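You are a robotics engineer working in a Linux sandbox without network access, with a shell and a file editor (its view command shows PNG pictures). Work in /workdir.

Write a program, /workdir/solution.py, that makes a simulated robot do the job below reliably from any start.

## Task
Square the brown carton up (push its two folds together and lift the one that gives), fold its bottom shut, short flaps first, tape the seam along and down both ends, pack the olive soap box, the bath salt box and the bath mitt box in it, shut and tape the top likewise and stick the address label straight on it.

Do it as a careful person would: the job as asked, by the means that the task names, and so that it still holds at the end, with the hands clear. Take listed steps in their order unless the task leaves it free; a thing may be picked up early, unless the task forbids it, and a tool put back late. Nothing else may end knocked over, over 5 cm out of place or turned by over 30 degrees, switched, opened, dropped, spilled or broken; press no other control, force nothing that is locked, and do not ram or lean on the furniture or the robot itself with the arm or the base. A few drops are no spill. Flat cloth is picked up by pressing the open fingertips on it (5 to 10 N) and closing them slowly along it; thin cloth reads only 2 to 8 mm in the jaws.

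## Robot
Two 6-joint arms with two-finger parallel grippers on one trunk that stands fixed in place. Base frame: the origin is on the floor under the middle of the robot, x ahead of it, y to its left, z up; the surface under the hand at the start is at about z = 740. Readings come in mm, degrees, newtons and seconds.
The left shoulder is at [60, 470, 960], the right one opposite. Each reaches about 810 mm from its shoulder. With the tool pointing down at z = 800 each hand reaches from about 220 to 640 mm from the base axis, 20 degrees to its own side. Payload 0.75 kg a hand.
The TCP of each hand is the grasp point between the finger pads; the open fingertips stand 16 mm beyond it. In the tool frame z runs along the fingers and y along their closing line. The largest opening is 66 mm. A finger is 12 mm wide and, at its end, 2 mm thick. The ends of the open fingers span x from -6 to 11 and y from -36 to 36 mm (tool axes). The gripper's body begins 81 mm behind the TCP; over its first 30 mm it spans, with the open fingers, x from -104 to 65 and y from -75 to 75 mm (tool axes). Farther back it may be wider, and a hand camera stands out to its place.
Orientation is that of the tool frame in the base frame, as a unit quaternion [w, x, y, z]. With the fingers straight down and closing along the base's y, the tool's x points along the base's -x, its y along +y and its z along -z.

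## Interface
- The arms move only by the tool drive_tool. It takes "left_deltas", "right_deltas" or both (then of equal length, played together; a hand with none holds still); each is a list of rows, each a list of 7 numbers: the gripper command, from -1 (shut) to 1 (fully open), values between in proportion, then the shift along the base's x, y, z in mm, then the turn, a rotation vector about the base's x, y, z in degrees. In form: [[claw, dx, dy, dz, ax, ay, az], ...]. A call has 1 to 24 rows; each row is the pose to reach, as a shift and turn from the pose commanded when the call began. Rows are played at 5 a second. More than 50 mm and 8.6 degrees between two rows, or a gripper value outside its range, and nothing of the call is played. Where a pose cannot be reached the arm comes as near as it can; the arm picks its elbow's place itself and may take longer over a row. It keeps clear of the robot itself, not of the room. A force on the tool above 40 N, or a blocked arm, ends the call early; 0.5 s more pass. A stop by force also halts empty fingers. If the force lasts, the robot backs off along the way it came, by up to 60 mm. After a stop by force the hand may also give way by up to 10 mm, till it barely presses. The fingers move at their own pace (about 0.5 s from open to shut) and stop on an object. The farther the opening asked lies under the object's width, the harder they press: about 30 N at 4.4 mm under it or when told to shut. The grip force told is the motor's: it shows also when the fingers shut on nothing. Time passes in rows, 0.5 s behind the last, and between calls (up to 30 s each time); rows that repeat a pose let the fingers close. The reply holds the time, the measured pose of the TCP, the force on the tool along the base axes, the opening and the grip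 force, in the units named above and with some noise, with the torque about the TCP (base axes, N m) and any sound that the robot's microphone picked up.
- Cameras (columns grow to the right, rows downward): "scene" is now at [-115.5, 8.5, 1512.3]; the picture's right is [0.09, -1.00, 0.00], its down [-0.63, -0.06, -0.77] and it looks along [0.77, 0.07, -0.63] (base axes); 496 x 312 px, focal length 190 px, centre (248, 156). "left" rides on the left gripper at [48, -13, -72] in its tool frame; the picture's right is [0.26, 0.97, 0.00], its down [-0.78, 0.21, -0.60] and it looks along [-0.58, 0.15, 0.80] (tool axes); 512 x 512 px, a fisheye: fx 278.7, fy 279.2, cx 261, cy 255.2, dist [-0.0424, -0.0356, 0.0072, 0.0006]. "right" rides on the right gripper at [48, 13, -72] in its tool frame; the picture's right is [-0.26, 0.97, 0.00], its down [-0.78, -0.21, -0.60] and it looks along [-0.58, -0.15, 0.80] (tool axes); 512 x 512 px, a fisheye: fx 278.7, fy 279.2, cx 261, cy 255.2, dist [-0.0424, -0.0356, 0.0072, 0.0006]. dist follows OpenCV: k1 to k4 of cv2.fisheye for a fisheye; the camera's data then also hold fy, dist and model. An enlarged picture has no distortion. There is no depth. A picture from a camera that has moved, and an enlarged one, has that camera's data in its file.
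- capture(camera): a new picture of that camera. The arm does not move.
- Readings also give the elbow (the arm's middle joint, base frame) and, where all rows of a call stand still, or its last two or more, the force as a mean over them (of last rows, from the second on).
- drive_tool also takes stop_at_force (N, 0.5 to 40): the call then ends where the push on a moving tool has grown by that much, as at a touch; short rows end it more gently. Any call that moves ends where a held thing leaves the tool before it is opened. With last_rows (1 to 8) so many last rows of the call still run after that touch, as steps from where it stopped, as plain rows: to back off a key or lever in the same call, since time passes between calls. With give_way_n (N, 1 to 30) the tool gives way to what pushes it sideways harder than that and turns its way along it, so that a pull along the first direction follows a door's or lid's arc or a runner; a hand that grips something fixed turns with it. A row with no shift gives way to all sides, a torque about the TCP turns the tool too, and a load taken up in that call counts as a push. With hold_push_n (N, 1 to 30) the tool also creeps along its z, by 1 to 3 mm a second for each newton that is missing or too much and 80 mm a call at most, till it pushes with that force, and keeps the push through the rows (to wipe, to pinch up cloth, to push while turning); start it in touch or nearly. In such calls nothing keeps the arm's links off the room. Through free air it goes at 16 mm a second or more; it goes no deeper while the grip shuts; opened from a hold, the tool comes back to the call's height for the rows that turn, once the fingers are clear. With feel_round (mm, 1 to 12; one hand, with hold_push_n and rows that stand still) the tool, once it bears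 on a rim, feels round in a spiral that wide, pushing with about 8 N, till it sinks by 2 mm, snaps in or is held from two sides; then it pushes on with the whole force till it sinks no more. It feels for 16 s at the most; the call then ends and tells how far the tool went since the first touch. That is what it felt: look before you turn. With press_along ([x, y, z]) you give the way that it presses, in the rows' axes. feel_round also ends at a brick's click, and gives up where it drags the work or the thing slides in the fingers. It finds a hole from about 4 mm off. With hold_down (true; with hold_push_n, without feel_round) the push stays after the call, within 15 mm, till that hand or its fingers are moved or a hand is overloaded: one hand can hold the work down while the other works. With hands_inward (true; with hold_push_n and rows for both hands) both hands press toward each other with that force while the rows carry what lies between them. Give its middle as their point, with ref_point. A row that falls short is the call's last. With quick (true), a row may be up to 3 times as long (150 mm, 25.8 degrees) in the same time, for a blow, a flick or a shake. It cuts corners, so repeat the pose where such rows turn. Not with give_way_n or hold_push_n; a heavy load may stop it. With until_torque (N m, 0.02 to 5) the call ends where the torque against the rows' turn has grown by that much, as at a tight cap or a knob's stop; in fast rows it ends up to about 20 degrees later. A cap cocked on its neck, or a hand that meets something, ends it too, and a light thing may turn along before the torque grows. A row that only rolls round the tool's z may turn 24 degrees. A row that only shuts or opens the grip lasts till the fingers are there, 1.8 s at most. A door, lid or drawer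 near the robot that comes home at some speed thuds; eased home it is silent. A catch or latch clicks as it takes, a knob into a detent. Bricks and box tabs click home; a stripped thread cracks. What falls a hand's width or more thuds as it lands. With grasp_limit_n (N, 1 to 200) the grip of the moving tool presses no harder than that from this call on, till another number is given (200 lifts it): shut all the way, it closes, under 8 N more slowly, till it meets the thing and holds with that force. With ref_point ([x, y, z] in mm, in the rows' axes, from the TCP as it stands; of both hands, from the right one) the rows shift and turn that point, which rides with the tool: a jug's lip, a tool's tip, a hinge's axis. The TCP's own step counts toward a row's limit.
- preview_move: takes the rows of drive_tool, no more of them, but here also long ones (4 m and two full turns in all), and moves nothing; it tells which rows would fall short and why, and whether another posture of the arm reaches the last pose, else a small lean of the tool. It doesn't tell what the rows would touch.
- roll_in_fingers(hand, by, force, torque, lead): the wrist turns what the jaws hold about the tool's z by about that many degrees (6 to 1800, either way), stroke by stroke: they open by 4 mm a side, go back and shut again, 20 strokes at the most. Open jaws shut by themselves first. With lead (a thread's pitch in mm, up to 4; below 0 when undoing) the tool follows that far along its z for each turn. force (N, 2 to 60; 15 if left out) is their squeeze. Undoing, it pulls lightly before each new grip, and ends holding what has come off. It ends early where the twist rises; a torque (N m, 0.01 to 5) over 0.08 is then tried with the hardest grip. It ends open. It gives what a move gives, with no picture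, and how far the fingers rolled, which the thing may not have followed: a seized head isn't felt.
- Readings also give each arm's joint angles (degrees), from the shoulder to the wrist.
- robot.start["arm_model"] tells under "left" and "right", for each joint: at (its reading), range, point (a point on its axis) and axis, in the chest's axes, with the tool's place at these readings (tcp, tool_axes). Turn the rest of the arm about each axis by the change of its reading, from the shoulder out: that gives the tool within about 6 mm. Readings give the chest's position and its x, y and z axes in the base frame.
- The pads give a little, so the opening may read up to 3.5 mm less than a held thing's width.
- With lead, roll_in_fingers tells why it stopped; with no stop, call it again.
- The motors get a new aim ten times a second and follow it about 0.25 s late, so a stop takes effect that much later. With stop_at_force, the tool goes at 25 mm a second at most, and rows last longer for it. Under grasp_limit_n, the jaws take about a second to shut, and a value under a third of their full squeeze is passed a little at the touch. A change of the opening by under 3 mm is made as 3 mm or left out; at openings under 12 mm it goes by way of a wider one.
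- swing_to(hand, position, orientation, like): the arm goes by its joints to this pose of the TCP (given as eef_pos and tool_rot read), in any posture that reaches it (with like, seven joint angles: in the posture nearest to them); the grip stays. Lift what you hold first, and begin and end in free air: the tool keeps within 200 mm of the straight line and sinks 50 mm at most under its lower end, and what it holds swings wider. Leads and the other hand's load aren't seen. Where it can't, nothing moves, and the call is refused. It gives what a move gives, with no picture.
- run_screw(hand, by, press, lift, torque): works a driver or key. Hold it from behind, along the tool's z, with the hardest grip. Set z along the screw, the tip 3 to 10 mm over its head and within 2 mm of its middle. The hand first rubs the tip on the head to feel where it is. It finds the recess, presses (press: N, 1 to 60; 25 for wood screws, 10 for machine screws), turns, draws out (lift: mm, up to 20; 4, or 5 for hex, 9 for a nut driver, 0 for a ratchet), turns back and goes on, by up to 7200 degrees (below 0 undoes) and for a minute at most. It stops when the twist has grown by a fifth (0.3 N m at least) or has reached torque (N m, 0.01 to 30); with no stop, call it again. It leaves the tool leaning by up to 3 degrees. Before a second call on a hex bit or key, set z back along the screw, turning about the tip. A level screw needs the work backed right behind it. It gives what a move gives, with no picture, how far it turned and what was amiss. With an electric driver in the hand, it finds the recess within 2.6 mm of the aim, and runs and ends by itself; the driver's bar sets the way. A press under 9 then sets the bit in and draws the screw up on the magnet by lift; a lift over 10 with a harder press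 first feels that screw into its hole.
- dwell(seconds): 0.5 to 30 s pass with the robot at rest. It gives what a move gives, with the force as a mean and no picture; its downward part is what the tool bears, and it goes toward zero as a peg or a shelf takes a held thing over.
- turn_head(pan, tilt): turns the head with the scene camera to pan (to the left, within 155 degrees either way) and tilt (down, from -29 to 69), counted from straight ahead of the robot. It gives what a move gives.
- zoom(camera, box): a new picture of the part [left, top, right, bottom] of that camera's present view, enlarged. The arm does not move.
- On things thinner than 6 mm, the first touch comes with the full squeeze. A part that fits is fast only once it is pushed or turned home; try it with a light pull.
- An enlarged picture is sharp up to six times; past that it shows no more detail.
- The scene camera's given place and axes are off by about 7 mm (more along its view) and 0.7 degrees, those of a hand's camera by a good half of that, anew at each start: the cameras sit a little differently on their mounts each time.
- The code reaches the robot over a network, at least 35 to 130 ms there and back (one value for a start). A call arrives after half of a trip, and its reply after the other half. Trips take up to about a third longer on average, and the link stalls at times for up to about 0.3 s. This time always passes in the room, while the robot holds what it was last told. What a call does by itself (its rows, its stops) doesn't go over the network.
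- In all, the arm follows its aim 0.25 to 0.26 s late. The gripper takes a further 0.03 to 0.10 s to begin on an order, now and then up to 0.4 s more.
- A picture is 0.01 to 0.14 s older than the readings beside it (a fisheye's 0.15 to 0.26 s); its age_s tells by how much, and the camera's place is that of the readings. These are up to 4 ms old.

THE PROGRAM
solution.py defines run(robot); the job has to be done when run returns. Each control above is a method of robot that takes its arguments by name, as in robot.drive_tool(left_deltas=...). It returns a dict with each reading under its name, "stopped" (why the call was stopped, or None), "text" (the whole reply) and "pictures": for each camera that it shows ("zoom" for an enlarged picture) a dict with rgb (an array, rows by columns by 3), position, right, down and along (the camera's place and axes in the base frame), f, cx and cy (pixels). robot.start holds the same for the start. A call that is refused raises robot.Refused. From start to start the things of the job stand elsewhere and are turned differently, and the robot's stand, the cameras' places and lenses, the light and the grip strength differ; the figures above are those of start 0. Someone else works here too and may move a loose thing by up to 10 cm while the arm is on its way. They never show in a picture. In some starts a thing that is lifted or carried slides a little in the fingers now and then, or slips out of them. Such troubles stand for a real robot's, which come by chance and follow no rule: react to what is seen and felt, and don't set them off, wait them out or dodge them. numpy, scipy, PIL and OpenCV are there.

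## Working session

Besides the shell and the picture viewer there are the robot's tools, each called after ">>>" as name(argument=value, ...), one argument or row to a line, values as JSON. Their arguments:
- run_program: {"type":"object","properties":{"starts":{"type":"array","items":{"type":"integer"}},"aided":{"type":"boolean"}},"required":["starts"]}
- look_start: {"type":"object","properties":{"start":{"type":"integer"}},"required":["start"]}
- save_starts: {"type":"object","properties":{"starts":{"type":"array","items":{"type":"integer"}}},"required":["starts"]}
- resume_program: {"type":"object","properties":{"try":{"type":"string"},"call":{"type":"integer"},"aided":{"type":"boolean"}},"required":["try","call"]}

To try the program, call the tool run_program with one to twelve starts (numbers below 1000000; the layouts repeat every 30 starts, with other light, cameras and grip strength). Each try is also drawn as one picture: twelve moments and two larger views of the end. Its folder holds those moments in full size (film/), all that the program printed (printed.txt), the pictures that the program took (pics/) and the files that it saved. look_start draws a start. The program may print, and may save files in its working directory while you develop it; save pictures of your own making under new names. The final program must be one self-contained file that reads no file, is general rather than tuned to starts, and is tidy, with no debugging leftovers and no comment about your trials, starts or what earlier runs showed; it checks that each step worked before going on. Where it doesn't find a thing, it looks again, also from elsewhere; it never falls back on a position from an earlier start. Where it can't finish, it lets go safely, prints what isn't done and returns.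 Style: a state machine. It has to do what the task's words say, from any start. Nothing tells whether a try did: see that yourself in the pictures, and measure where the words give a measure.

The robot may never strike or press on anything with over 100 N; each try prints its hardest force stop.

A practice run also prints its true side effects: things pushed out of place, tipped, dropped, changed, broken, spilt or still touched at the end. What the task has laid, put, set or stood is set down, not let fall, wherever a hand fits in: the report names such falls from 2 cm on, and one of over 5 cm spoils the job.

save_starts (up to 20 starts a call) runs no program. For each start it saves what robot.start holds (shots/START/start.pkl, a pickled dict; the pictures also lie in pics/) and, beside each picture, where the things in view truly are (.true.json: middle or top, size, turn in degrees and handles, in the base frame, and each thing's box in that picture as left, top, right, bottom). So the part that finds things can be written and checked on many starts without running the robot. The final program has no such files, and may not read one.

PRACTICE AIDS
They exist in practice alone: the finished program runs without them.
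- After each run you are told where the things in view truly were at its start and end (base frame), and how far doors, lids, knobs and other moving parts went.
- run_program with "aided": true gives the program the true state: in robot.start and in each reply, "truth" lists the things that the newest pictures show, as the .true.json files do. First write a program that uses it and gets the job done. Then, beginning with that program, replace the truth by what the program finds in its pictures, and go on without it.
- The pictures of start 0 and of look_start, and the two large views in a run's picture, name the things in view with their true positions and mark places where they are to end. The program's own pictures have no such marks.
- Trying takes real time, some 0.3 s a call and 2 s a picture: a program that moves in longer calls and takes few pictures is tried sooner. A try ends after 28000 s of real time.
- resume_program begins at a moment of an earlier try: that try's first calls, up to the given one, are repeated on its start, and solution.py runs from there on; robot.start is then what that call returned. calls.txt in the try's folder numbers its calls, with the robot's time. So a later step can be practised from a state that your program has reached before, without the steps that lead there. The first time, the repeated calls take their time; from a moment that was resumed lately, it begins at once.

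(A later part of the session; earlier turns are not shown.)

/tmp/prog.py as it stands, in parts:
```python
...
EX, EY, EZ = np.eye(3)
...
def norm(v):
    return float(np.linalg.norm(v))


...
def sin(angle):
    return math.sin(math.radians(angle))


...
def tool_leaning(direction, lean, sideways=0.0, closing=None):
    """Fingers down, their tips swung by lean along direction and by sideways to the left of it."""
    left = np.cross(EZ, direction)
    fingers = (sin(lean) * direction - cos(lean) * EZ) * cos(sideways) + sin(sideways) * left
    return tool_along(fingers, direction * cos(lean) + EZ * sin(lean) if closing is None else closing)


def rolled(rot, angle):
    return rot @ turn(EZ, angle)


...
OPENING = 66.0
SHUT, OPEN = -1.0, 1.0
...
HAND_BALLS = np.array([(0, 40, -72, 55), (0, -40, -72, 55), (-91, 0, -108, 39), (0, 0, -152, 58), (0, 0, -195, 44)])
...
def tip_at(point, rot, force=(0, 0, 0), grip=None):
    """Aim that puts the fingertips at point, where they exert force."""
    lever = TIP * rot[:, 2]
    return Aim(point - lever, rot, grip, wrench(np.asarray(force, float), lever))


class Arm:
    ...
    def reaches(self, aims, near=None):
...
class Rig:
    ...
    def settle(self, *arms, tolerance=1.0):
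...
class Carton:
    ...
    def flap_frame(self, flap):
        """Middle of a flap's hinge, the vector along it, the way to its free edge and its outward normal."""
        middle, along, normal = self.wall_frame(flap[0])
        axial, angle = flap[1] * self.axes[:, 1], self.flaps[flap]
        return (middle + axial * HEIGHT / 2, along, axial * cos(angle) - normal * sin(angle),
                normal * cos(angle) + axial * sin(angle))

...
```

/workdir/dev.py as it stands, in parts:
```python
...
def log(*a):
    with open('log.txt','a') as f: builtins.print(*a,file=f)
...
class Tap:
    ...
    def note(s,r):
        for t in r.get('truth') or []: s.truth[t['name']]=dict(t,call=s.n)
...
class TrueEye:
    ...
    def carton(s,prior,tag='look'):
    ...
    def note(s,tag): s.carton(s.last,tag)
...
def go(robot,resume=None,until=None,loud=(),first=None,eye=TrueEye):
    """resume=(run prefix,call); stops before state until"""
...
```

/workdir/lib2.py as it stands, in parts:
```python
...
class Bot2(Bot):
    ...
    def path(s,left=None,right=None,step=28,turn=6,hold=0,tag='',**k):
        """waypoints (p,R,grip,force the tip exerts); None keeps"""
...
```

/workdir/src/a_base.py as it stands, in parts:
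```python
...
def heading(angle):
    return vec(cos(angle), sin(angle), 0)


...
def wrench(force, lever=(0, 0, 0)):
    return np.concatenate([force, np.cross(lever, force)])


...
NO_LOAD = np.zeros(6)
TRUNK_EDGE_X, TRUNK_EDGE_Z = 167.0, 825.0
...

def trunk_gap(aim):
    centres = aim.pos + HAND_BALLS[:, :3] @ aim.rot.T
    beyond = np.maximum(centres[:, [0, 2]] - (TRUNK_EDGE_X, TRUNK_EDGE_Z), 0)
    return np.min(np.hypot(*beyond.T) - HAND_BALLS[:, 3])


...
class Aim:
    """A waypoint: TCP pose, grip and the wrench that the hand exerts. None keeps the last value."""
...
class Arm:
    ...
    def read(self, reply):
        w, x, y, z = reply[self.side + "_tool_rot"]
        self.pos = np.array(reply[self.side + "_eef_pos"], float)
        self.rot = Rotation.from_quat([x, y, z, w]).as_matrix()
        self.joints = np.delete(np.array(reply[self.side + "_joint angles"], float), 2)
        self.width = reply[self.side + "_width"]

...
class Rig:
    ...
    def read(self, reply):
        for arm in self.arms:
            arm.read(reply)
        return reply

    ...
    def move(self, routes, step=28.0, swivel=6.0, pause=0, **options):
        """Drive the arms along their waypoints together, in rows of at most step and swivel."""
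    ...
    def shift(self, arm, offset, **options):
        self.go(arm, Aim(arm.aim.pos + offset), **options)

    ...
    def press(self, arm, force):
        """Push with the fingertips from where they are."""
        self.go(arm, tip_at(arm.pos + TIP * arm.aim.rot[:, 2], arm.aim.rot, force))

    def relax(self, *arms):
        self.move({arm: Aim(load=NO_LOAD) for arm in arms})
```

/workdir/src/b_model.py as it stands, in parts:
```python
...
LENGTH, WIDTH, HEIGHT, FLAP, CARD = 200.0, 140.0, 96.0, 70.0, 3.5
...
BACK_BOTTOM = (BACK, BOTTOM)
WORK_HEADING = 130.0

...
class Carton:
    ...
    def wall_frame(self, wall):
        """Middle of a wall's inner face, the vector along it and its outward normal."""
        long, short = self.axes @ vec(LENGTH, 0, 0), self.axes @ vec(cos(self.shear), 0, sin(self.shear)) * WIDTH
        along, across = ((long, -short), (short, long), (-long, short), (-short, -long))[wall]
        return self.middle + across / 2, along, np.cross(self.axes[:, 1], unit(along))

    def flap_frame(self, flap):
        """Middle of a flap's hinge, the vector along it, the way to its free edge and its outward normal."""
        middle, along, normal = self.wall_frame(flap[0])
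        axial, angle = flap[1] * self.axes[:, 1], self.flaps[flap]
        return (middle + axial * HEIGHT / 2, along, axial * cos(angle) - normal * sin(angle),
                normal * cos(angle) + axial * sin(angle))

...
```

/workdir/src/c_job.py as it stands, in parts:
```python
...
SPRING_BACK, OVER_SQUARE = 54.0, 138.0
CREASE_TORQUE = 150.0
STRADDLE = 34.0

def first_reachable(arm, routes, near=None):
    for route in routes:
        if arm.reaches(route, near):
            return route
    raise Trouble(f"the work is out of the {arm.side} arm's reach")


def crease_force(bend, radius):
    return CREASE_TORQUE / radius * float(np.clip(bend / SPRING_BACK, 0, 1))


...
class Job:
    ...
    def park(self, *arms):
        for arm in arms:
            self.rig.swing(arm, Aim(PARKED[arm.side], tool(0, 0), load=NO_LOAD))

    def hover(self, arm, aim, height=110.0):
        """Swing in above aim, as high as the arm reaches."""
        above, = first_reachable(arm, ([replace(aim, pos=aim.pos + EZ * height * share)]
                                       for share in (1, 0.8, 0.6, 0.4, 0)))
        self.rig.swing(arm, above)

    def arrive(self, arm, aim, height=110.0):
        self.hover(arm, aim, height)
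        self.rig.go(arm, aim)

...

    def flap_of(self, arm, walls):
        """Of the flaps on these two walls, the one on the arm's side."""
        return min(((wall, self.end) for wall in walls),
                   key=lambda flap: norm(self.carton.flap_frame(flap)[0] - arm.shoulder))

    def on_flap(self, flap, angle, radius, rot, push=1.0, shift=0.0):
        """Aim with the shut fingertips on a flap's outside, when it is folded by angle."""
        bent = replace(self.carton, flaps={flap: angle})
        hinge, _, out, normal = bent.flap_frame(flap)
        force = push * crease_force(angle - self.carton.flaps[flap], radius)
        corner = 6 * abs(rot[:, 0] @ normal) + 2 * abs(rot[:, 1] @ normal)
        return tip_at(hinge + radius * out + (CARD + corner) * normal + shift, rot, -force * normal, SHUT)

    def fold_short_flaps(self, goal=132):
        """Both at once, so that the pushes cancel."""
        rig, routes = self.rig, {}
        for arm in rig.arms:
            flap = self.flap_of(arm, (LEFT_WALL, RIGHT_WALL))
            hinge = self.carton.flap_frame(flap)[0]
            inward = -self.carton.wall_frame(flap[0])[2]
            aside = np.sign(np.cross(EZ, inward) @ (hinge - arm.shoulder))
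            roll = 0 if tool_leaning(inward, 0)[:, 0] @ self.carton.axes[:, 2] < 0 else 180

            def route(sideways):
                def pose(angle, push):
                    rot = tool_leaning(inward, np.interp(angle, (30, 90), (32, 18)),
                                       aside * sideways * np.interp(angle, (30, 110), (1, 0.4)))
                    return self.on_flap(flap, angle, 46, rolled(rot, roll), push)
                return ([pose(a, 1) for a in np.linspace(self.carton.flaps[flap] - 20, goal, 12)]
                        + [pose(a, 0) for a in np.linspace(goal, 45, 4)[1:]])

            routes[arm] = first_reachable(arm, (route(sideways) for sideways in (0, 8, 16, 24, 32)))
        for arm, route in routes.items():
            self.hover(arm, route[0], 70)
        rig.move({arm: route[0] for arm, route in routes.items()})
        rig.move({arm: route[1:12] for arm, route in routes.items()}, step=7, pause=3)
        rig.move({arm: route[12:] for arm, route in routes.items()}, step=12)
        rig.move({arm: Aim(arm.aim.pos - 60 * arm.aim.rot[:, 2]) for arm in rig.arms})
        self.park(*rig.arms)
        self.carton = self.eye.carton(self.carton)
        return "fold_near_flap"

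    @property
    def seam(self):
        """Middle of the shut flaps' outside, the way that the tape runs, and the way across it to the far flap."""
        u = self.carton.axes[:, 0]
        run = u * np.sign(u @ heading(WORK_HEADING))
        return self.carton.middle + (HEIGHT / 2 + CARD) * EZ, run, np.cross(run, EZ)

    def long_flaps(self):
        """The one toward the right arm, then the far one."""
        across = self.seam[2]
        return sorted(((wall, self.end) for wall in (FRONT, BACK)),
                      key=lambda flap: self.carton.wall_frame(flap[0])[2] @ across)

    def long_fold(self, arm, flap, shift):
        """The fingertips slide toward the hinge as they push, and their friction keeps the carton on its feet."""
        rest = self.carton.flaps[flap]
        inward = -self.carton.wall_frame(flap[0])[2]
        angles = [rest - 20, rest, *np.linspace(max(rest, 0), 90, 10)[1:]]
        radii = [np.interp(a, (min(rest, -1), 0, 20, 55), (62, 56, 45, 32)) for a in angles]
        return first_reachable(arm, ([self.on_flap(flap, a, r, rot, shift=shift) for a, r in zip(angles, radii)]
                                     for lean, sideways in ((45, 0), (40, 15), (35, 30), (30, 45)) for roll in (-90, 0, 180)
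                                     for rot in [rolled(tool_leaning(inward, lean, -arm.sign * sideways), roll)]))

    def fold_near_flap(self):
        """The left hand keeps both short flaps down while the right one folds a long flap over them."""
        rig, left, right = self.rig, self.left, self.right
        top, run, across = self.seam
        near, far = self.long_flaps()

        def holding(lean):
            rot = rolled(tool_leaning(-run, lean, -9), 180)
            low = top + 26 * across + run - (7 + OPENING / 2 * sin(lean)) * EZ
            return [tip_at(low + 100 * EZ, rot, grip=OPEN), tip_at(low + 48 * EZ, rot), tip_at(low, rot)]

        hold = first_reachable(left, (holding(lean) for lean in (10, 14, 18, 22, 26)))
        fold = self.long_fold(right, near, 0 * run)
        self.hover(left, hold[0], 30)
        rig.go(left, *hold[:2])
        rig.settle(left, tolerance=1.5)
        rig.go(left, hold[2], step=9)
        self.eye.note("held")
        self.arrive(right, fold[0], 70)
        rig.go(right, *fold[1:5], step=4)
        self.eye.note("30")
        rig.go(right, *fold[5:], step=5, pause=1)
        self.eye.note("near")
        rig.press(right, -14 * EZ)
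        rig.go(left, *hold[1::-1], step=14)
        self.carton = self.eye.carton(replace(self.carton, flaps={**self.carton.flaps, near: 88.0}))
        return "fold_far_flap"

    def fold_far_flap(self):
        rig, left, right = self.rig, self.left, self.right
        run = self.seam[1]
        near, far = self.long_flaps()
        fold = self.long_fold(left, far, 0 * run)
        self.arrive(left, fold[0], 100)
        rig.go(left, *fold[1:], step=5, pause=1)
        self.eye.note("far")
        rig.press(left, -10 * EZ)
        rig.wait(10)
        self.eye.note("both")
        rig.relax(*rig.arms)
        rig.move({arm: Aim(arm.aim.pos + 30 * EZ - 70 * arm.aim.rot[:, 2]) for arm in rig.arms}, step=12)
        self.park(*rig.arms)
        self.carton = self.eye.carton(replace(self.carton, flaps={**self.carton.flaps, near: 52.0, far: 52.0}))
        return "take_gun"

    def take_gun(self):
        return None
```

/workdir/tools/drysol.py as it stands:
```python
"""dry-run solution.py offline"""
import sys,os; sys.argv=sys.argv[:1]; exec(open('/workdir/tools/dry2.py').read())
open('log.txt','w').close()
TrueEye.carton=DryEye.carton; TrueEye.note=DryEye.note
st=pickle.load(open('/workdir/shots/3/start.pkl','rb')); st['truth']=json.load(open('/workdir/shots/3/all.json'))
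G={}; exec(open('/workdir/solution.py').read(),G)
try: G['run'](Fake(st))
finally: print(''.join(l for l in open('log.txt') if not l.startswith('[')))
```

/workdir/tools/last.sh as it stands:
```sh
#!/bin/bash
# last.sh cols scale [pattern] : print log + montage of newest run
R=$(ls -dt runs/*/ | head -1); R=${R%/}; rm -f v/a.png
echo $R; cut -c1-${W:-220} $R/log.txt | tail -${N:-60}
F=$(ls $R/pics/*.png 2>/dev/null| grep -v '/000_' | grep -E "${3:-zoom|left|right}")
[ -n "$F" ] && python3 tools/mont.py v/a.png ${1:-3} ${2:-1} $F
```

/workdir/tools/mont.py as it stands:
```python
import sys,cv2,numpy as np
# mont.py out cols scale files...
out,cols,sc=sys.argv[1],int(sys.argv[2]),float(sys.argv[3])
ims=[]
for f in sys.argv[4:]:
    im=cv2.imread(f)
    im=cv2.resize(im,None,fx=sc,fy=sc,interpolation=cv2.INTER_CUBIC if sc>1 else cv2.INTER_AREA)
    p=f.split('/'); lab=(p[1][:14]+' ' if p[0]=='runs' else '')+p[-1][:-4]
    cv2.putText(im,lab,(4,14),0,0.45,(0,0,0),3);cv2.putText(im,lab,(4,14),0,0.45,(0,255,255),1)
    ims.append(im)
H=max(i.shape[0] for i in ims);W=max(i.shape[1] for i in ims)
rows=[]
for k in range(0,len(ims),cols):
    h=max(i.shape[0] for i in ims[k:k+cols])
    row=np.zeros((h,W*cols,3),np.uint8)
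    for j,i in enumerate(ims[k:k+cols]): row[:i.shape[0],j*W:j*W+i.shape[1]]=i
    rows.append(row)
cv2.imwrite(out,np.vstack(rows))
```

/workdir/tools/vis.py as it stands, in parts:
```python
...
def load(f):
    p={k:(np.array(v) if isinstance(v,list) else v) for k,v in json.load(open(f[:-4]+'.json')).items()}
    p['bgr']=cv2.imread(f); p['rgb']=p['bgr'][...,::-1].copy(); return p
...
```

>>> resume_program(
  try="040_start3",
  call=118,
  aided=true,
)

```text
start 3: the program ran to its end; ended at 273 s after 33 calls; force stops 0; side effects: none; picture: runs/046_start3/film.png
truly, at the start (base frame, mm): olive soap box middle [395.0, 375.0, 776.0], turned -132.0 degrees; brown carton inside top [439.0, 23.0, 813.0], turned -89.0 degrees; bath salt box middle [426.0, 293.0, 781.0], turned -132.0 degrees; bath mitt box middle [507.0, 267.0, 779.0], turned -132.0 degrees; address label middle [475.0, -552.0, 815.0], turned -69.0 degrees; brown carton back bottom flap middle [400.0, -118.0, 751.0], turned to 0.0 degrees (shut 90.0, open 0.0); brown carton back wall middle [484.0, -116.0, 751.0], turned to 178.0 degrees (shut 90.0, open 0.0); brown carton front bottom flap middle [397.0, 22.0, 742.0], turned to 0.0 degrees (shut 90.0, open 0.0); brown carton left bottom flap middle [400.0, 52.0, 748.0], turned to 0.0 degrees (shut 90.0, open 0.0); brown carton left wall middle [480.0, 54.0, 748.0], turned to 2.0 degrees (shut 90.0, open 0.0); brown carton back top flap middle [568.0, -114.0, 751.0], turned to 0.0 degrees (shut 90.0, open 0.0); red tape gun middle [432.0, -338.0, 769.0], turned -8.0 degrees; gift board middle [439.0, 308.0, 744.0], turned -132.0 degrees; brown carton front top flap middle [565.0, 26.0, 742.0], turned to 0.0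 degrees (shut 90.0, open 0.0); brown carton left top flap middle [560.0, 56.0, 748.0], turned to 0.0 degrees (shut 90.0, open 0.0)
truly, at the end (base frame, mm): brown carton middle [347.0, -44.0, 859.0], turned -40.0 degrees; olive soap box middle [395.0, 375.0, 776.0], turned -132.0 degrees; brown carton inside top [393.0, 11.0, 901.0], turned -40.0 degrees; bath salt box middle [426.0, 293.0, 781.0], turned -132.0 degrees; bath mitt box middle [507.0, 267.0, 779.0], turned -132.0 degrees; address label middle [475.0, -552.0, 815.0], turned -69.0 degrees; label feeder middle [511.0, -538.0, 777.0], turned -69.0 degrees
truly, parts that move: brown carton back bottom flap turns from 90 (shut) to 0 (open) degrees: 0 at the start, -58.6 to 0 on the way, -41.9 at the end; brown carton back wall turns from 90 (shut) to 0 (open) degrees: 178 at the start, 90 to 178 on the way, 92.7 at the end; brown carton front bottom flap turns from 90 (shut) to 0 (open) degrees: 0 at the start, 0 to 2.3 on the way, 1.2 at the end; brown carton left bottom flap turns from 90 (shut) to 0 (open) degrees: 0 at the start, 0 to 99.8 on the way, 80.5 at the end; brown carton left wall turns from 90 (shut) to 0 (open) degrees: 2 at the start, 2 to 90 on the way, 87.3 at the end; brown carton back top flap turns from 90 (shut) to 0 (open) degrees: 0 at the start, -0.6 to 2 on the way, -0.5 at the end; brown carton front top flap turns from 90 (shut) to 0 (open) degrees: 0 at the start, -0.4 to 0 on the way, -0.1 at the end; brown carton left top flap turns from 90 (shut) to 0 (open) degrees: 0 at the start, 0 to 0 on the way, 0 at the end
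```

```bash
cd /workdir && tools/last.sh 3 1
```

```text
runs/046_start3
== fold_near_flap @118
[119] swing L p(396,2,1014) e[-1.8 -1.9  1.3] F(-12,14,-6) w0.0 
[120] drive L p(395,5,961) e[-3.1  1.   0.8] F(13,-17,3) w65.5 
[121] drive L p(395,5,963) e[-2.9  1.   2.6] F(-10,12,-5) w65.5 
[122] drive L p(397,5,959) e[-1.3  0.5 -0.9] F(-10,12,-4) w65.5 
[123] drive L p(398,2,961) e[ 0.6 -1.7  0.9] F(-11,14,-4) w65.5 
[124] drive L p(400,3,961) e[ 1.7 -1.5  0.4] F(2,-3,-2) w65.5 
[125] drive L p(401,1,914) e[ 2.9 -3.3  2.2] F(1,-1,6) w65.5 
  held[126] mid(381,-18,859) u-49 uz=-0 vz=-90 th=90 B(0,88,-42,99) T(0,0,1,0) err 5 n11
[127] swing R p(295,-90,1042) e[-0.2 -0.2 -0.1] F(0,-1,4) w0.0 
[128] drive R p(295,-90,973) e[0.1 0.2 0.6] F(0,0,4) w0.0 
[129] drive R p(330,-61,955) e[-0.6 -0.7 -0.8] F(-5,-8,2) w0.0 
  30[130] mid(388,-7,865) u-49 uz=0 vz=-85 th=87 B(2,93,-42,99) T(0,0,1,0) err 6 n11
[131] drive R p(342,-54,918) e[-0.6 -3.6 -6.8] F(-4,-6,3) w0.0 
  near[132] mid(398,10,859) u-41 uz=0 vz=-90 th=87 B(2,90,-42,89) T(0,0,2,0) err 6 n11
[133] drive R p(336,-64,897) e[ -5.2  -9.3 -21.7] F(0,1,3) w0.0 
[134] drive L p(402,3,1011) e[ 4.1 -0.8 -1.3] F(-11,14,-6) w65.5 
  look[135] mid(396,10,859) u-41 uz=0 vz=-90 th=87 B(1,76,-42,82) T(0,0,0,0) err 6 n11
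== fold_far_flap @135
[136] swing L p(489,113,940) e[-1.2 -1.   1.8] F(-1,0,2) w65.5 
[137] drive L p(488,114,937) e[-2.3 -0.2 -1.5] F(-17,8,-2) w0.0 
[138] drive L p(424,43,941) e[-6.8 -2.6 16.1] F(6,-3,2) w0.0 
[139] drive L p(430,48,917) e[-0.8  3.1 -8.4] F(0,0,3) w0.0 
  far[140] mid(400,14,862) u-41 uz=0 vz=-87 th=87 B(1,76,-42,81) T(0,0,1,0) err 5 n11
[141] drive L p(438,57,907) e[  7.5   8.8 -10. ] F(11,-7,14) w0.0 
[142] dwell 
  both[143] mid(403,17,865) u-40 uz=0 vz=-85 th=87 B(1,76,-59,81) T(0,0,-1,0) err 5 n11
[144] drive L p(431,49,917) e[1.3 1.  0.3] F(6,-4,-4) w0.0 R p(343,-55,918) e[ 1.2 -0.5 -0.5] F(0,2,-4) w0.0 
[145] drive L p(463,86,998) e[0.8 0.5 1.8] F(-18,9,-4) w0.0 R p(304,-86,997) e[ 0.8 -0.4 -0.7] F(4,6,-1) w0.0 
[146] swing L p(251,650,1100) e[0.9 0.3 0.1] F(5,6,5) w0.0 
[147] swing R p(250,-649,1100) e[ 0.3  0.6 -0.5] F(2,-1,-4) w0.0 
  look[151] mid(396,8,859) u-41 uz=-0 vz=-90 th=87 B(52,76,52,82) T(0,0,0,0) err 0 n1
== take_gun @151
```

```bash
cd /workdir
cat > solution.py <<'E'
import sys; sys.path.insert(0,'/workdir')
from dev import *
def gap(a,b):
    A,B=(x.pos+HAND_BALLS[:,:3]@x.rot.T for x in (a,b))
    return (np.linalg.norm(A[:,None]-B[None],axis=2)-HAND_BALLS[:,3][:,None]-HAND_BALLS[:,3]).min()
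def run(robot):
    s=go(robot,resume=('046',118),until='fold_near_flap'); rig,left,right=s.rig,s.left,s.right; rig.robot.loud=True
    top,run,across=s.seam; near,far=s.long_flaps()
    def holding(lean):
        rot = rolled(tool_leaning(-run, lean, -9), 180)
        low = top + 26 * across + run - (9 + OPENING / 2 * sin(lean)) * EZ
        return [tip_at(low + 100 * EZ, rot, grip=OPEN), tip_at(low + 48 * EZ, rot), tip_at(low, rot)]
    hold = first_reachable(left, (holding(lean) for lean in (10, 14, 18, 22, 26)))
    def edge(a,up=0,R=5):
        hinge,_,out,n=replace(s.carton,flaps={near:a}).flap_frame(near)
        rot=rolled(tool_leaning(across,np.interp(a,(0,45,80),(15,25,42)),20),-90)
        r=np.interp(a,(45,80),(71,42)); R*=np.interp(a,(45,70),(1,0))
        return tip_at(hinge+(r+up)*out+np.interp(a,(0,45,60),(1.7,4,7))*n-55*run,rot,-R*out-n*4.4*a/r,SHUT)
    A=(0,10,20,30,45,60,75,88)
    log([round(gap(edge(a),hold[2])) for a in A],right.reaches([edge(a) for a in A]))
    s.hover(left, hold[0], 30); rig.go(left, *hold[:2]); rig.go(left, hold[2], step=9)
    s.arrive(right,edge(0,14,0),50); rig.settle(right); rig.go(right,edge(0,0,0),edge(0),step=4,pause=1); s.eye.note('on')
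    for a in A[1:]:
        rig.go(right,edge(a),step=4,pause=1); s.eye.note(str(a))
E
python3 tools/drysol.py 2>&1 | tail -5
```

```text
== fold_near_flap @118
```

```bash
cd /workdir && python3 tools/drysol.py 2>&1 | tail -5; cat /tmp/dry/log.txt | cut -c1-150 | head
```

```text
== fold_near_flap @118

== fold_near_flap @118
[52, 44, 35, 26, 12, 12, 22, 25] True
[119] swing L p(350,229,1072) e[-47.7 224.8  62.2] F(0,0,1) w65.9 
[120] drive L p(350,229,1072) e[-47.7 224.8 114.2] F(0,0,1) w65.9 
[121] drive L p(350,229,1072) e[-47.7 224.8 162.2] F(0,0,1) w65.9 
[122] swing R p(337,-103,993) e[-24.   11.  -62.2] F(0,0,0) w65.9 
[123] drive R p(337,-103,993) e[-24.   11.  -12.2] F(0,0,0) w65.9 
[124] drive R p(337,-103,993) e[-24.   11.    1.8] F(0,0,0) w65.9 
[125] drive R p(337,-103,993) e[-32.6   3.8   2.6] F(0,0,0) w65.9 
[126] drive R p(337,-103,993) e[-41.1  -3.3   5.5] F(0,0,0) w65.9 
```

>>> resume_program(
  try="046_start3",
  call=118,
  aided=true,
)

```text
start 3: the program ran to its end; ended at 244 s after 25 calls; force stops 0; side effects: parcel left bottom is still touched; parcel front bottom is still touched; picture: runs/047_start3/film.png
truly, at the start (base frame, mm): olive soap box middle [395.0, 375.0, 776.0], turned -132.0 degrees; brown carton inside top [439.0, 23.0, 813.0], turned -89.0 degrees; bath salt box middle [426.0, 293.0, 781.0], turned -132.0 degrees; bath mitt box middle [507.0, 267.0, 779.0], turned -132.0 degrees; address label middle [475.0, -552.0, 815.0], turned -69.0 degrees; brown carton back bottom flap middle [400.0, -118.0, 751.0], turned to 0.0 degrees (shut 90.0, open 0.0); brown carton back wall middle [484.0, -116.0, 751.0], turned to 178.0 degrees (shut 90.0, open 0.0); brown carton front bottom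 flap middle [397.0, 22.0, 742.0], turned to 0.0 degrees (shut 90.0, open 0.0); brown carton left bottom flap middle [400.0, 52.0, 748.0], turned to 0.0 degrees (shut 90.0, open 0.0); brown carton left wall middle [480.0, 54.0, 748.0], turned to 2.0 degrees (shut 90.0, open 0.0); brown carton back top flap middle [568.0, -114.0, 751.0], turned to 0.0 degrees (shut 90.0, open 0.0); red tape gun middle [432.0, -338.0, 769.0], turned -8.0 degrees; gift board middle [439.0, 308.0, 744.0], turned -132.0 degrees; brown carton front top flap middle [565.0, 26.0, 742.0], turned to 0.0 degrees (shut 90.0, open 0.0); brown carton left top flap middle [560.0, 56.0, 748.0], turned to 0.0 degrees (shut 90.0, open 0.0)
truly, at the end (base frame, mm): brown carton middle [324.0, -66.0, 859.0], turned -48.0 degrees; olive soap box middle [395.0, 375.0, 776.0], turned -132.0 degrees; brown carton inside top [377.0, -18.0, 901.0], turned -48.0 degrees; bath salt box middle [426.0, 293.0, 781.0], turned -132.0 degrees; bath mitt box middle [507.0, 267.0, 779.0], turned -132.0 degrees; address label middle [475.0, -552.0, 815.0], turned -69.0 degrees; brown carton right bottom flap middle [424.0, -69.0, 903.0], turned to 90.1 degrees (shut 90.0, open 0.0); brown carton front bottom flap middle [350.0, -42.0, 907.0], turned to 90.4 degrees (shut 90.0, open 0.0); brown carton left bottom flap middle [334.0, 29.0, 895.0], turned to 103.2 degrees (shut 90.0, open 0.0); brown carton back wall middle [435.0, 25.0, 859.0], turned to 92.6 degrees (shut 90.0, open 0.0); brown carton back bottom flap middle [453.0, 40.0, 934.0], turned to -41.6 degrees (shut 90.0, open 0.0); brown carton right wall middle [447.0, -97.0, 859.0], turned to 87.4 degrees (shut 90.0, open 0.0); brown carton left wall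 middle [312.0, 56.0, 859.0], turned to 87.4 degrees (shut 90.0, open 0.0); brown carton back top flap middle [435.0, 25.0, 775.0], turned to 0.1 degrees (shut 90.0, open 0.0); brown carton right top flap middle [447.0, -97.0, 779.0], turned to -0.0 degrees (shut 90.0, open 0.0); brown carton left top flap middle [312.0, 56.0, 779.0], turned to 0.0 degrees (shut 90.0, open 0.0)
truly, parts that move: brown carton back bottom flap turns from 90 (shut) to 0 (open) degrees: 0 at the start, -41.6 to 0 on the way, -41.6 at the end; brown carton back wall turns from 90 (shut) to 0 (open) degrees: 178 at the start, 90 to 178 on the way, 92.6 at the end; brown carton front bottom flap turns from 90 (shut) to 0 (open) degrees: 0 at the start, -0.2 to 90.4 on the way, 90.4 at the end; brown carton left bottom flap turns from 90 (shut) to 0 (open) degrees: 0 at the start, 0 to 103.2 on the way, 103.2 at the end; brown carton left wall turns from 90 (shut) to 0 (open) degrees: 2 at the start, 2 to 90 on the way, 87.4 at the end; brown carton back top flap turns from 90 (shut) to 0 (open) degrees: 0 at the start, 0 to 4.1 on the way, 0.1 at the end; brown carton front top flap turns from 90 (shut) to 0 (open) degrees: 0 at the start, -2.5 to 0 on the way, -0.4 at the end; brown carton left top flap turns from 90 (shut) to 0 (open) degrees: 0 at the start, 0 to 0 on the way, 0 at the end
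```

```bash
cd /workdir && tools/last.sh 3 1
```

```text
runs/047_start3
== fold_near_flap @118
[52, 44, 35, 26, 12, 12, 22, 25] True
[119] swing L p(395,3,1011) e[-3.1 -0.9  0.9] F(-10,12,-4) w0.0 
[120] drive L p(394,4,959) e[-3.5  0.4  1. ] F(13,-17,2) w65.5 
[121] drive L p(395,3,914) e[-2.5 -0.9  3.8] F(2,-2,5) w65.4 
[122] swing R p(360,-113,1056) e[-0.4  0.6  0.2] F(-6,-6,-3) w0.0 
[123] drive R p(359,-113,1007) e[-1.8  0.5  1.7] F(2,1,3) w0.0 
[124] drive R p(361,-114,1005) e[ 0.5  0.4 -0.7] F(1,0,4) w0.0 
[125] drive R p(361,-114,1004) e[ 0.5  0.  -1.2] F(-6,-5,-1) w0.0 
[126] drive R p(361,-115,1004) e[ 0.4 -0.9 -1.3] F(-6,-4,-2) w0.0 
[127] drive R p(361,-114,1006) e[ 0.3 -0.2  0.2] F(-5,-4,-1) w0.0 
[128] drive R p(361,-115,991) e[ 0.6 -1.1 -0.7] F(-1,0,7) w0.0 
  on[129] mid(381,-19,859) u-49 uz=-0 vz=-90 th=90 B(0,78,-42,101) T(0,0,1,0) err 6 n11
[130] drive R p(370,-108,990) e[ 0.9 -0.9 -0.5] F(-5,-6,6) w0.0 
  10[131] mid(382,-18,859) u-49 uz=0 vz=-90 th=90 B(9,79,-42,102) T(-1,0,2,0) err 5 n11
[132] drive R p(377,-101,988) e[-0.5 -1.7  0.7] F(-6,-6,7) w0.0 
  20[133] mid(383,-17,859) u-49 uz=-0 vz=-90 th=90 B(16,79,-42,102) T(-2,0,3,0) err 5 n11
[134] drive R p(385,-92,985) e[-0.5  0.6  1.9] F(-2,-2,10) w0.0 
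  30[135] mid(385,-16,859) u-49 uz=-0 vz=-90 th=88 B(24,80,-42,102) T(-2,0,4,0) err 5 n11
[136] drive R p(395,-83,974) e[-1.6  1.3  1.1] F(2,1,12) w0.0 
  45[137] mid(383,-18,859) u-48 uz=-0 vz=-90 th=87 B(41,83,-42,103) T(0,0,2,0) err 6 n11
[138] drive R p(394,-84,956) e[-0.9  0.9  2.1] F(5,4,6) w0.0 
  60[139] mid(383,-18,859) u-48 uz=-0 vz=-90 th=87 B(52,85,-42,103) T(0,0,2,0) err 6 n11
[140] drive R p(392,-88,946) e[1.9 0.8 9.2] F(0,2,8) w0.0 
  75[141] mid(383,-17,859) u-48 uz=-0 vz=-90 th=87 B(60,86,-42,103) T(0,0,2,0) err 6 n11
[142] drive R p(391,-90,924) e[ 1.2  0.2 -1.1] F(4,2,12) w0.0 
  88[143] mid(379,-20,859) u-48 uz=-0 vz=-90 th=87 B(90,90,-42,103) T(1,0,0,0) err 6 n11
```

```bash
cd /workdir
python3 - <<'E'
s=open('src/a_base.py').read()
s=s.replace('''def trunk_gap(aim):
    centres = aim.pos + HAND_BALLS[:, :3] @ aim.rot.T
    beyond = np.maximum(centres[:, [0, 2]] - (TRUNK_EDGE_X, TRUNK_EDGE_Z), 0)
    return np.min(np.hypot(*beyond.T) - HAND_BALLS[:, 3])
''','''def hand_balls(aim):
    return aim.pos + HAND_BALLS[:, :3] @ aim.rot.T


def trunk_gap(aim):
    beyond = np.maximum(hand_balls(aim)[:, [0, 2]] - (TRUNK_EDGE_X, TRUNK_EDGE_Z), 0)
    return np.min(np.hypot(*beyond.T) - HAND_BALLS[:, 3])


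def hand_gap(one, other):
    distances = np.linalg.norm(hand_balls(one)[:, None] - hand_balls(other), axis=2)
    return np.min(distances - HAND_BALLS[:, 3:] - HAND_BALLS[:, 3])
''')
open('src/a_base.py','w').write(s)
s=open('src/b_model.py').read()
s=s.replace('WORK_HEADING = 130.0','WORK_HEADING = 150.0')
s=s.replace('''        return (middle + axial * HEIGHT / 2, along,''','''        return (middle + axial * (HEIGHT / 2 - flap[0] % 2 * CARD), along,''')
open('src/b_model.py','w').write(s)
s=open('src/c_job.py').read()
s=s.replace('''def first_reachable(arm, routes, near=None):
    for route in routes:
        if arm.reaches(route, near):
            return route
''','''def first_reachable(arm, routes, near=None, beside=()):
    """The first route within the arm's reach that keeps clear of the other hand at the aims beside."""
    for route in routes:
        if all(hand_gap(aim, other) > 4 for other in beside for aim in route) and arm.reaches(route, near):
            return route
''')
a=s.index('    def fold_short_flaps(self'); b=s.index('    def take_gun')
s=s[:a]+'''    @property
    def seam(self):
        """Middle of the shut flaps' outside, the way that the tape runs, and the way across it to the far flap."""
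        u = self.carton.axes[:, 0]
        run = u * np.sign(u @ heading(WORK_HEADING))
        return self.carton.middle + (HEIGHT / 2 + CARD) * EZ, run, np.cross(run, EZ)

    def flap_toward(self, direction):
        return max(((wall, self.end) for wall in range(4)), key=lambda flap: self.carton.wall_frame(flap[0])[2] @ direction)

    def short_fold(self, flap, goal, radii, leans, sideways, roll):
        inward = -self.carton.wall_frame(flap[0])[2]
        return [self.on_flap(flap, angle, np.interp(angle, (40, 100), radii),
                             rolled(tool_leaning(inward, np.interp(angle, (30, 90), leans), sideways), roll))
                for angle in np.linspace(self.carton.flaps[flap] - 20, goal, 12)]

    def fold_short_flaps(self):
        """Both at once, so that the pushes cancel; then the open left hand takes both over."""
        rig, left, right = self.rig, self.left, self.right
        top, run, across = self.seam

        def holding(lean):
            rot = rolled(tool_leaning(-run, lean, -4), 180)
            low = top + 36 * across - 4 * run - 19 * EZ
            return [tip_at(low + 22 * run + 70 * EZ, rot, grip=OPEN), tip_at(low + 22 * run + 4 * EZ, rot), tip_at(low, rot)]

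        hold = first_reachable(left, (holding(lean) for lean in (10, 13, 16, 19, 22, 26)))
        rights = first_reachable(right, (self.short_fold(self.flap_toward(-run), 116, (46, 33), (42, lean), sideways, 90)
                                         for lean in (45, 50) for sideways in (0, -8, -16, -24, -32)), beside=hold)
        lefts = first_reachable(left, (self.short_fold(self.flap_toward(run), 116, (46, 46), (32, 22), sideways, 180)
                                       for sideways in (0, -8, -16)))
        self.hover(left, lefts[0], 70)
        self.hover(right, rights[0], 70)
        rig.move({left: lefts[0], right: rights[0]})
        rig.move({left: lefts[1:], right: rights[1:]}, step=7)
        rig.move({left: Aim(load=NO_LOAD), right: Aim(load=wrench(-8 * EZ))})
        self.eye.note("folded")
        rig.go(left, Aim(left.aim.pos + 55 * EZ + 10 * run), hold[0], step=14)
        rig.settle(left, tolerance=2)
        rig.go(left, *hold[1:], step=8)
        self.eye.note("over")
        rig.relax(right)
        rig.shift(right, 20 * EZ - 70 * right.aim.rot[:, 2], step=14)
        self.eye.note("held")
        return "fold_near_flap"

    def fold_long_flap(self, arm, flap, beside=()):
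        """The fingertips press on the flap's edge, which keeps the carton on its feet, and lead it round."""
        rig, rest, run = self.rig, self.carton.flaps[flap], self.seam[1]
        inward = -self.carton.wall_frame(flap[0])[2]

        def route(shift, sideways, roll):
            def pose(angle, clear=0.0):
                hinge, _, out, normal = replace(self.carton, flaps={flap: angle}).flap_frame(flap)
                lean = np.interp(angle, (-45, 0, 45, 80), (45, 15, 25, 42))
                rot = rolled(tool_leaning(inward, lean, sideways * np.sign(np.cross(EZ, inward) @ -run)), roll)
                radius, squeeze = np.interp(angle, (45, 80), (FLAP + 1, 42)), np.interp(angle, (45, 70), (5, 0))
                point = hinge + (radius + clear) * out + np.interp(angle, (0, 45, 60), (1.7, 4, 7)) * normal + shift * run
                force = -squeeze * out - crease_force(angle - rest, radius) * normal
                return tip_at(point, rot, force * (clear == 0), SHUT)
            return [pose(rest, 16), pose(rest, 0.1), *(pose(angle) for angle in np.linspace(rest, 89, 10))]

        fold = first_reachable(arm, (route(-arm.sign * 55, -arm.sign * sideways, roll) for sideways in (20, 28, 12, 36)
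                                     for roll in (-90, 90)), beside=beside)
        self.arrive(arm, fold[0], 60)
        rig.settle(arm)
        rig.go(arm, *fold[1:], step=5, pause=1)
        rig.press(arm, -8 * EZ)
        self.eye.note("shut")

    def let_go(self, *arms):
        self.rig.relax(*arms)
        self.rig.move({arm: Aim(arm.aim.pos + 40 * EZ - 60 * arm.aim.rot[:, 2]) for arm in arms}, step=14)
        self.park(*arms)

    def fold_near_flap(self):
        flap = self.flap_toward(-self.seam[2])
        self.fold_long_flap(self.right, flap, beside=[self.left.aim])
        self.let_go(self.left)
        self.let_go(self.right)
        self.carton = self.eye.carton(replace(self.carton, flaps={**self.carton.flaps, flap: 50.0}))
        return "fold_far_flap"

    def fold_far_flap(self):
        flap = self.flap_toward(self.seam[2])
        self.fold_long_flap(self.left, flap)
        self.let_go(self.left)
        self.carton = self.eye.carton(replace(self.carton, flaps={**self.carton.flaps, flap: 50.0}))
        return "take_gun"

'''+s[b:]
a=s.index('    def flap_of(self'); b=s.index('    def on_flap')
s=s[:a]+s[b:]
s=s.replace('CREASE_TORQUE = 150.0','CREASE_TORQUE = 240.0')
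open('src/c_job.py','w').write(s)
E
cat > solution.py <<'E'
import sys; sys.path.insert(0,'/workdir')
from dev import *
def run(robot):
    go(robot,resume=('040',95),until='take_gun',loud=('fold_short_flaps','fold_near_flap','fold_far_flap'))
E
python3 tools/drysol.py 2>&1 | tail -5
```

```text
== fold_short_flaps @105
== fold_near_flap @114
== fold_far_flap @125
== take_gun @133
```

>>> resume_program(
  try="040_start3",
  call=95,
  aided=true,
)

```text
start 3: the program ran to its end; ended at 264 s after 62 calls; force stops 0; side effects: none; picture: runs/048_start3/film.png
truly, at the start (base frame, mm): olive soap box middle [395.0, 375.0, 776.0], turned -132.0 degrees; brown carton inside top [439.0, 23.0, 813.0], turned -89.0 degrees; bath salt box middle [426.0, 293.0, 781.0], turned -132.0 degrees; bath mitt box middle [507.0, 267.0, 779.0], turned -132.0 degrees; address label middle [475.0, -552.0, 815.0], turned -69.0 degrees; brown carton back bottom flap middle [400.0, -118.0, 751.0], turned to 0.0 degrees (shut 90.0, open 0.0); brown carton back wall middle [484.0, -116.0, 751.0], turned to 178.0 degrees (shut 90.0, open 0.0); brown carton front bottom flap middle [397.0, 22.0, 742.0], turned to 0.0 degrees (shut 90.0, open 0.0); brown carton left bottom flap middle [400.0, 52.0, 748.0], turned to 0.0 degrees (shut 90.0, open 0.0); brown carton left wall middle [480.0, 54.0, 748.0], turned to 2.0 degrees (shut 90.0, open 0.0); brown carton back top flap middle [568.0, -114.0, 751.0], turned to 0.0 degrees (shut 90.0, open 0.0); red tape gun middle [432.0, -338.0, 769.0], turned -8.0 degrees; gift board middle [439.0, 308.0, 744.0], turned -132.0 degrees; brown carton front top flap middle [565.0, 26.0, 742.0], turned to 0.0 degrees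 (shut 90.0, open 0.0); brown carton left top flap middle [560.0, 56.0, 748.0], turned to 0.0 degrees (shut 90.0, open 0.0)
truly, at the end (base frame, mm): brown carton middle [336.0, -84.0, 859.0], turned -28.0 degrees; olive soap box middle [395.0, 375.0, 776.0], turned -132.0 degrees; brown carton inside top [369.0, -20.0, 901.0], turned -28.0 degrees; bath salt box middle [426.0, 293.0, 781.0], turned -132.0 degrees; bath mitt box middle [507.0, 267.0, 779.0], turned -132.0 degrees; address label middle [475.0, -552.0, 815.0], turned -69.0 degrees; label feeder middle [511.0, -538.0, 777.0], turned -69.0 degrees
truly, parts that move: brown carton back bottom flap turns from 90 (shut) to 0 (open) degrees: 0 at the start, -47.7 to 0 on the way, -41.9 at the end; brown carton back wall turns from 90 (shut) to 0 (open) degrees: 178 at the start, 45 to 178 on the way, 92.8 at the end; brown carton front bottom flap turns from 90 (shut) to 0 (open) degrees: 0 at the start, -0.6 to 90.5 on the way, 48.5 at the end; brown carton left bottom flap turns from 90 (shut) to 0 (open) degrees: 0 at the start, 0 to 118.3 on the way, 88.6 at the end; brown carton left wall turns from 90 (shut) to 0 (open) degrees: 2 at the start, 2 to 135 on the way, 87.2 at the end; brown carton back top flap turns from 90 (shut) to 0 (open) degrees: 0 at the start, -0.7 to 3.7 on the way, -0 at the end; brown carton front top flap turns from 90 (shut) to 0 (open) degrees: 0 at the start, -0.7 to 1.4 on the way, 0 at the end; brown carton left top flap turns from 90 (shut) to 0 (open) degrees: 0 at the start, 0 to 0 on the way, 0 at the end
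```

```bash
cd /workdir && tools/last.sh 3 1
```

```text
runs/048_start3
== stand_up @95
  carried[102] mid(385,-16,897) u-30 uz=0 vz=-85 th=89 B(0,0,-46,0) T(1,0,0,0) err 2 n11
  look[110] mid(381,-20,859) u-30 uz=0 vz=-90 th=92 B(0,0,-41,0) T(1,0,0,0) err 0 n1
== fold_short_flaps @110
[111] swing L p(268,46,1027) e[-0.3  1.4 -0.4] F(-3,9,-2) w30.4 
[112] swing R p(491,-91,1023) e[-1.8  1.9  0.9] F(-12,-6,-2) w0.0 
[113] drive L p(268,45,959) e[-0.4  0.4  1.3] F(0,-2,5) w0.0 R p(492,-92,954) e[-1.5  0.6  1.8] F(1,0,3) w0.0 
[114] drive L p(323,14,897) e[-4.   1.1 -4.4] F(2,-2,6) w0.0 R p(444,-73,905) e[ 2.1 -6.7 -1.1] F(-5,0,13) w0.0 
[115] drive L p(327,11,905) e[-0.2 -1.7  3. ] F(0,-1,-1) w0.0 R p(444,-72,905) e[ 2.2 -6.3 -1.1] F(0,-1,14) w0.0 
  folded[116] mid(381,-20,859) u-29 uz=-0 vz=-90 th=89 B(-1,105,-42,107) T(-1,0,0,0) err 2 n11
[117] drive L p(382,24,976) e[ 0.8  1.2 -0. ] F(-9,12,-5) w65.5 
[118] drive L p(398,12,909) e[-2.8 -0.2  2.4] F(-10,11,0) w65.5 
  over[119] mid(381,-20,859) u-29 uz=0 vz=-90 th=89 B(-1,105,-42,104) T(-1,0,2,0) err 2 n11
[120] drive R p(440,-64,911) e[-1.6  2.3  4.6] F(4,3,-2) w0.0 
[121] drive R p(460,-118,967) e[-1.5  0.3 -0.9] F(3,2,-5) w0.0 
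  held[122] mid(381,-20,859) u-29 uz=-0 vz=-90 th=89 B(-1,94,-42,103) T(1,0,2,0) err 2 n11
== fold_near_flap @122
[123] swing R p(397,-116,1068) e[-0.8  0.4  0.2] F(4,3,-2) w0.0 
[124] drive R p(396,-115,1008) e[-1.   1.3  0.2] F(-3,-1,1) w0.0 
[125] drive R p(396,-116,1007) e[-1.1  0.8 -0.6] F(-8,-5,-4) w0.0 
[126] drive R p(397,-117,1007) e[ 0.  -0.  -0.5] F(-8,-7,-3) w0.0 
[127] drive R p(421,-80,956) e[ 4.9  4.1 30.9] F(6,4,5) w0.0 
[128] drive R p(417,-86,926) e[ 1.  -1.8  0.9] F(3,2,10) w0.0 
[129] drive R p(417,-90,923) e[ 0.2 -3.4 -3. ] F(0,0,11) w0.0 
  shut[130] mid(379,-21,858) u-29 uz=0 vz=-90 th=90 B(90,93,-42,99) T(1,0,0,0) err 2 n11
[131] drive L p(399,10,910) e[-1.5 -2.1  3.4] F(-2,2,2) w65.2 
[132] drive L p(393,21,1005) e[-0.7  0.4 -0.5] F(1,-1,-6) w65.5 
[133] swing L p(251,649,1101) e[ 0.9 -0.9  0.6] F(6,5,3) w65.5 
[134] drive R p(419,-87,931) e[ 2.1 -1.   5.5] F(-1,0,-1) w0.0 
[135] drive R p(417,-132,1006) e[ 0.8 -3.1 -1.7] F(1,1,-5) w0.0 
[136] swing R p(250,-649,1100) e[ 0.1  0.6 -0.3] F(5,-4,4) w0.0 
  look[140] mid(382,-16,859) u-30 uz=0 vz=-90 th=92 B(50,0,-41,0) T(1,0,0,0) err 0 n1
== fold_far_flap @140
[141] swing L p(396,135,1042) e[-0.9 -0.5  0.6] F(-6,4,-1) w65.5 
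[142] drive L p(397,135,983) e[ 0.1 -1.2  1.7] F(1,0,3) w0.0 
[143] drive L p(396,135,981) e[-1.1 -0.5 -0.6] F(0,0,3) w0.0 
[144] drive L p(396,136,980) e[-0.3  0.1 -1.6] F(6,-3,-3) w0.0 
[145] drive L p(396,136,980) e[-0.2  0.6 -1.9] F(-1,0,-6) w0.0 
[146] drive L p(396,136,981) e[-0.1  0.6 -1. ] F(1,0,-4) w0.0 
[147] drive L p(348,63,982) e[ 1.4 14.4 57. ] F(1,-1,4) w0.0 
[148] drive L p(342,49,920) e[-3.8 -0.2 -4.5] F(-1,-1,7) w0.0 
[149] drive L p(342,50,917) e[-0.5  1.4 -3.4] F(4,-3,11) w0.0 
  shut[150] mid(376,-22,863) u-25 uz=-0 vz=-87 th=88 B(49,85,-48,95) T(0,0,0,0) err 2 n11
[151] drive L p(343,48,921) e[ 0.1 -0.6  0.5] F(1,-1,-5) w0.0 
[152] drive L p(345,92,1002) e[1.3 0.4 0.2] F(0,-1,-5) w0.0 
[153] swing L p(250,650,1099) e[ 0.1 -0.3 -0.6] F(1,0,-4) w0.0 
  look[157] mid(370,-21,859) u-30 uz=0 vz=-90 th=92 B(50,0,50,0) T(1,0,0,0) err 0 n1
== take_gun @157
```

```bash
cd /workdir
python3 - <<'E'
s=open('src/c_job.py').read()
a=s.index('    def fold_long_flap(self'); b=s.index('    def take_gun')
s=s[:a]+'''    def fold_near_flap(self):
        """The right fingertips press on the flap's edge, which keeps the carton on its feet, and lead it round."""
        rig, left, right = self.rig, self.left, self.right
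        _, run, across = self.seam
        flap = self.flap_toward(-across)
        rest = self.carton.flaps[flap]

        def pose(angle, sideways, clear=0.0):
            hinge, _, out, normal = replace(self.carton, flaps={flap: angle}).flap_frame(flap)
            rot = rolled(tool_leaning(across, np.interp(angle, (0, 45, 80), (15, 25, 42)), sideways), -90)
            radius, squeeze = np.interp(angle, (45, 80), (FLAP + 1, 46)), np.interp(angle, (45, 70), (5, 0))
            point = hinge + (radius + clear) * out + np.interp(angle, (0, 45, 60), (1.7, 4, 7)) * normal - 55 * run
            force = -squeeze * out - crease_force(angle - rest, radius) * normal
            return tip_at(point, rot, force * (clear == 0), SHUT)

        fold = first_reachable(right, ([pose(rest, sideways, 16), pose(rest, sideways, 0.1),
                                        *(pose(angle, sideways) for angle in np.linspace(rest, 89, 10))]
                                       for sideways in (20, 28, 12, 36)), beside=[left.aim])
        self.arrive(right, fold[0], 60)
        rig.settle(right)
        rig.go(right, *fold[1:], step=5, pause=1)
        rig.press(right, -15 * EZ)
        rig.shift(left, 30 * EZ - 80 * left.aim.rot[:, 2], step=14)
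        self.carton = self.eye.carton(replace(self.carton, flaps={**self.carton.flaps, flap: 90.0}))
        return "fold_far_flap"

    def fold_far_flap(self):
        """The right hand holds the carton by the shut flap while the left one pushes the last flap over."""
        rig, left, right = self.rig, self.left, self.right
        _, run, across = self.seam
        flap = self.flap_toward(across)
        rest = self.carton.flaps[flap]

        def pose(angle, sideways, shift):
            rot = rolled(tool_leaning(-across, np.interp(angle, (-50, 30), (78, 45)), sideways), -90)
            return self.on_flap(flap, angle, np.interp(angle, (0, 60), (56, 42)), rot, shift=shift * run)

        fold = first_reachable(left, ([pose(angle, sideways, shift) for angle in (rest - 18, *np.linspace(rest, 89, 12))]
                                      for shift in (-15, 10, 35) for sideways in (15, 25, 35)), beside=[right.aim])
        self.arrive(left, fold[0], 0)
        braced = [Aim(load=right.aim.load - wrench(0.5 * (aim.load[:3] @ across) * across)) for aim in fold]
        rig.move({left: fold[1:], right: braced[1:]}, step=6, pause=2)
        self.eye.note("shut")
        rig.relax(left, right)
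        rig.move({arm: Aim(arm.aim.pos + 25 * EZ - 70 * arm.aim.rot[:, 2]) for arm in rig.arms}, step=14)
        self.carton = self.eye.carton(replace(self.carton, flaps={**self.carton.flaps, flap: 50.0}))
        self.park(left, right)
        return "take_gun"

'''+s[b:]
open('src/c_job.py','w').write(s)
E
sed -i "s/resume=('040',95)/resume=('048',122)/" solution.py; python3 tools/drysol.py 2>&1 | tail -5; sed -n 1,60p runs/033_start3/solution.py | cut -c1-220
```

```text
== fold_near_flap @122
== fold_far_flap @128
== take_gun @136

import sys; sys.path.insert(0,'/workdir')
from lib2 import *
def run(robot):
    b=Bot2(robot,('031',24)); b.cut=400
    t=hd(170)
    def tell():
        t=b.truth['red tape gun']; print('  gun',ii(t['centre']),t['yaw'],t['tilt'],[k for k in b.truth if 'tape' in k and 'gun' not in k],ii(b.q('right')))
    b.rel('right',(0,0,-62)); tell()
    k=dict(hold_push_n=8,press_along=[0,0,-1])
    b.rel('right',(0,0,0),hold=8,**k); tell()
    for d in (20,30,50):
        b.rel('right',t*d,step=6,**k); tell(); b.shot('left')
    b.rel('right',t*30+EZ*30,step=6); tell(); b.shot('left'); b.zoom(V(450,-180,760),160)
    b.rel('right',(0,-40,10),step=6); tell(); b.zoom(V(450,-180,760),160)
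```

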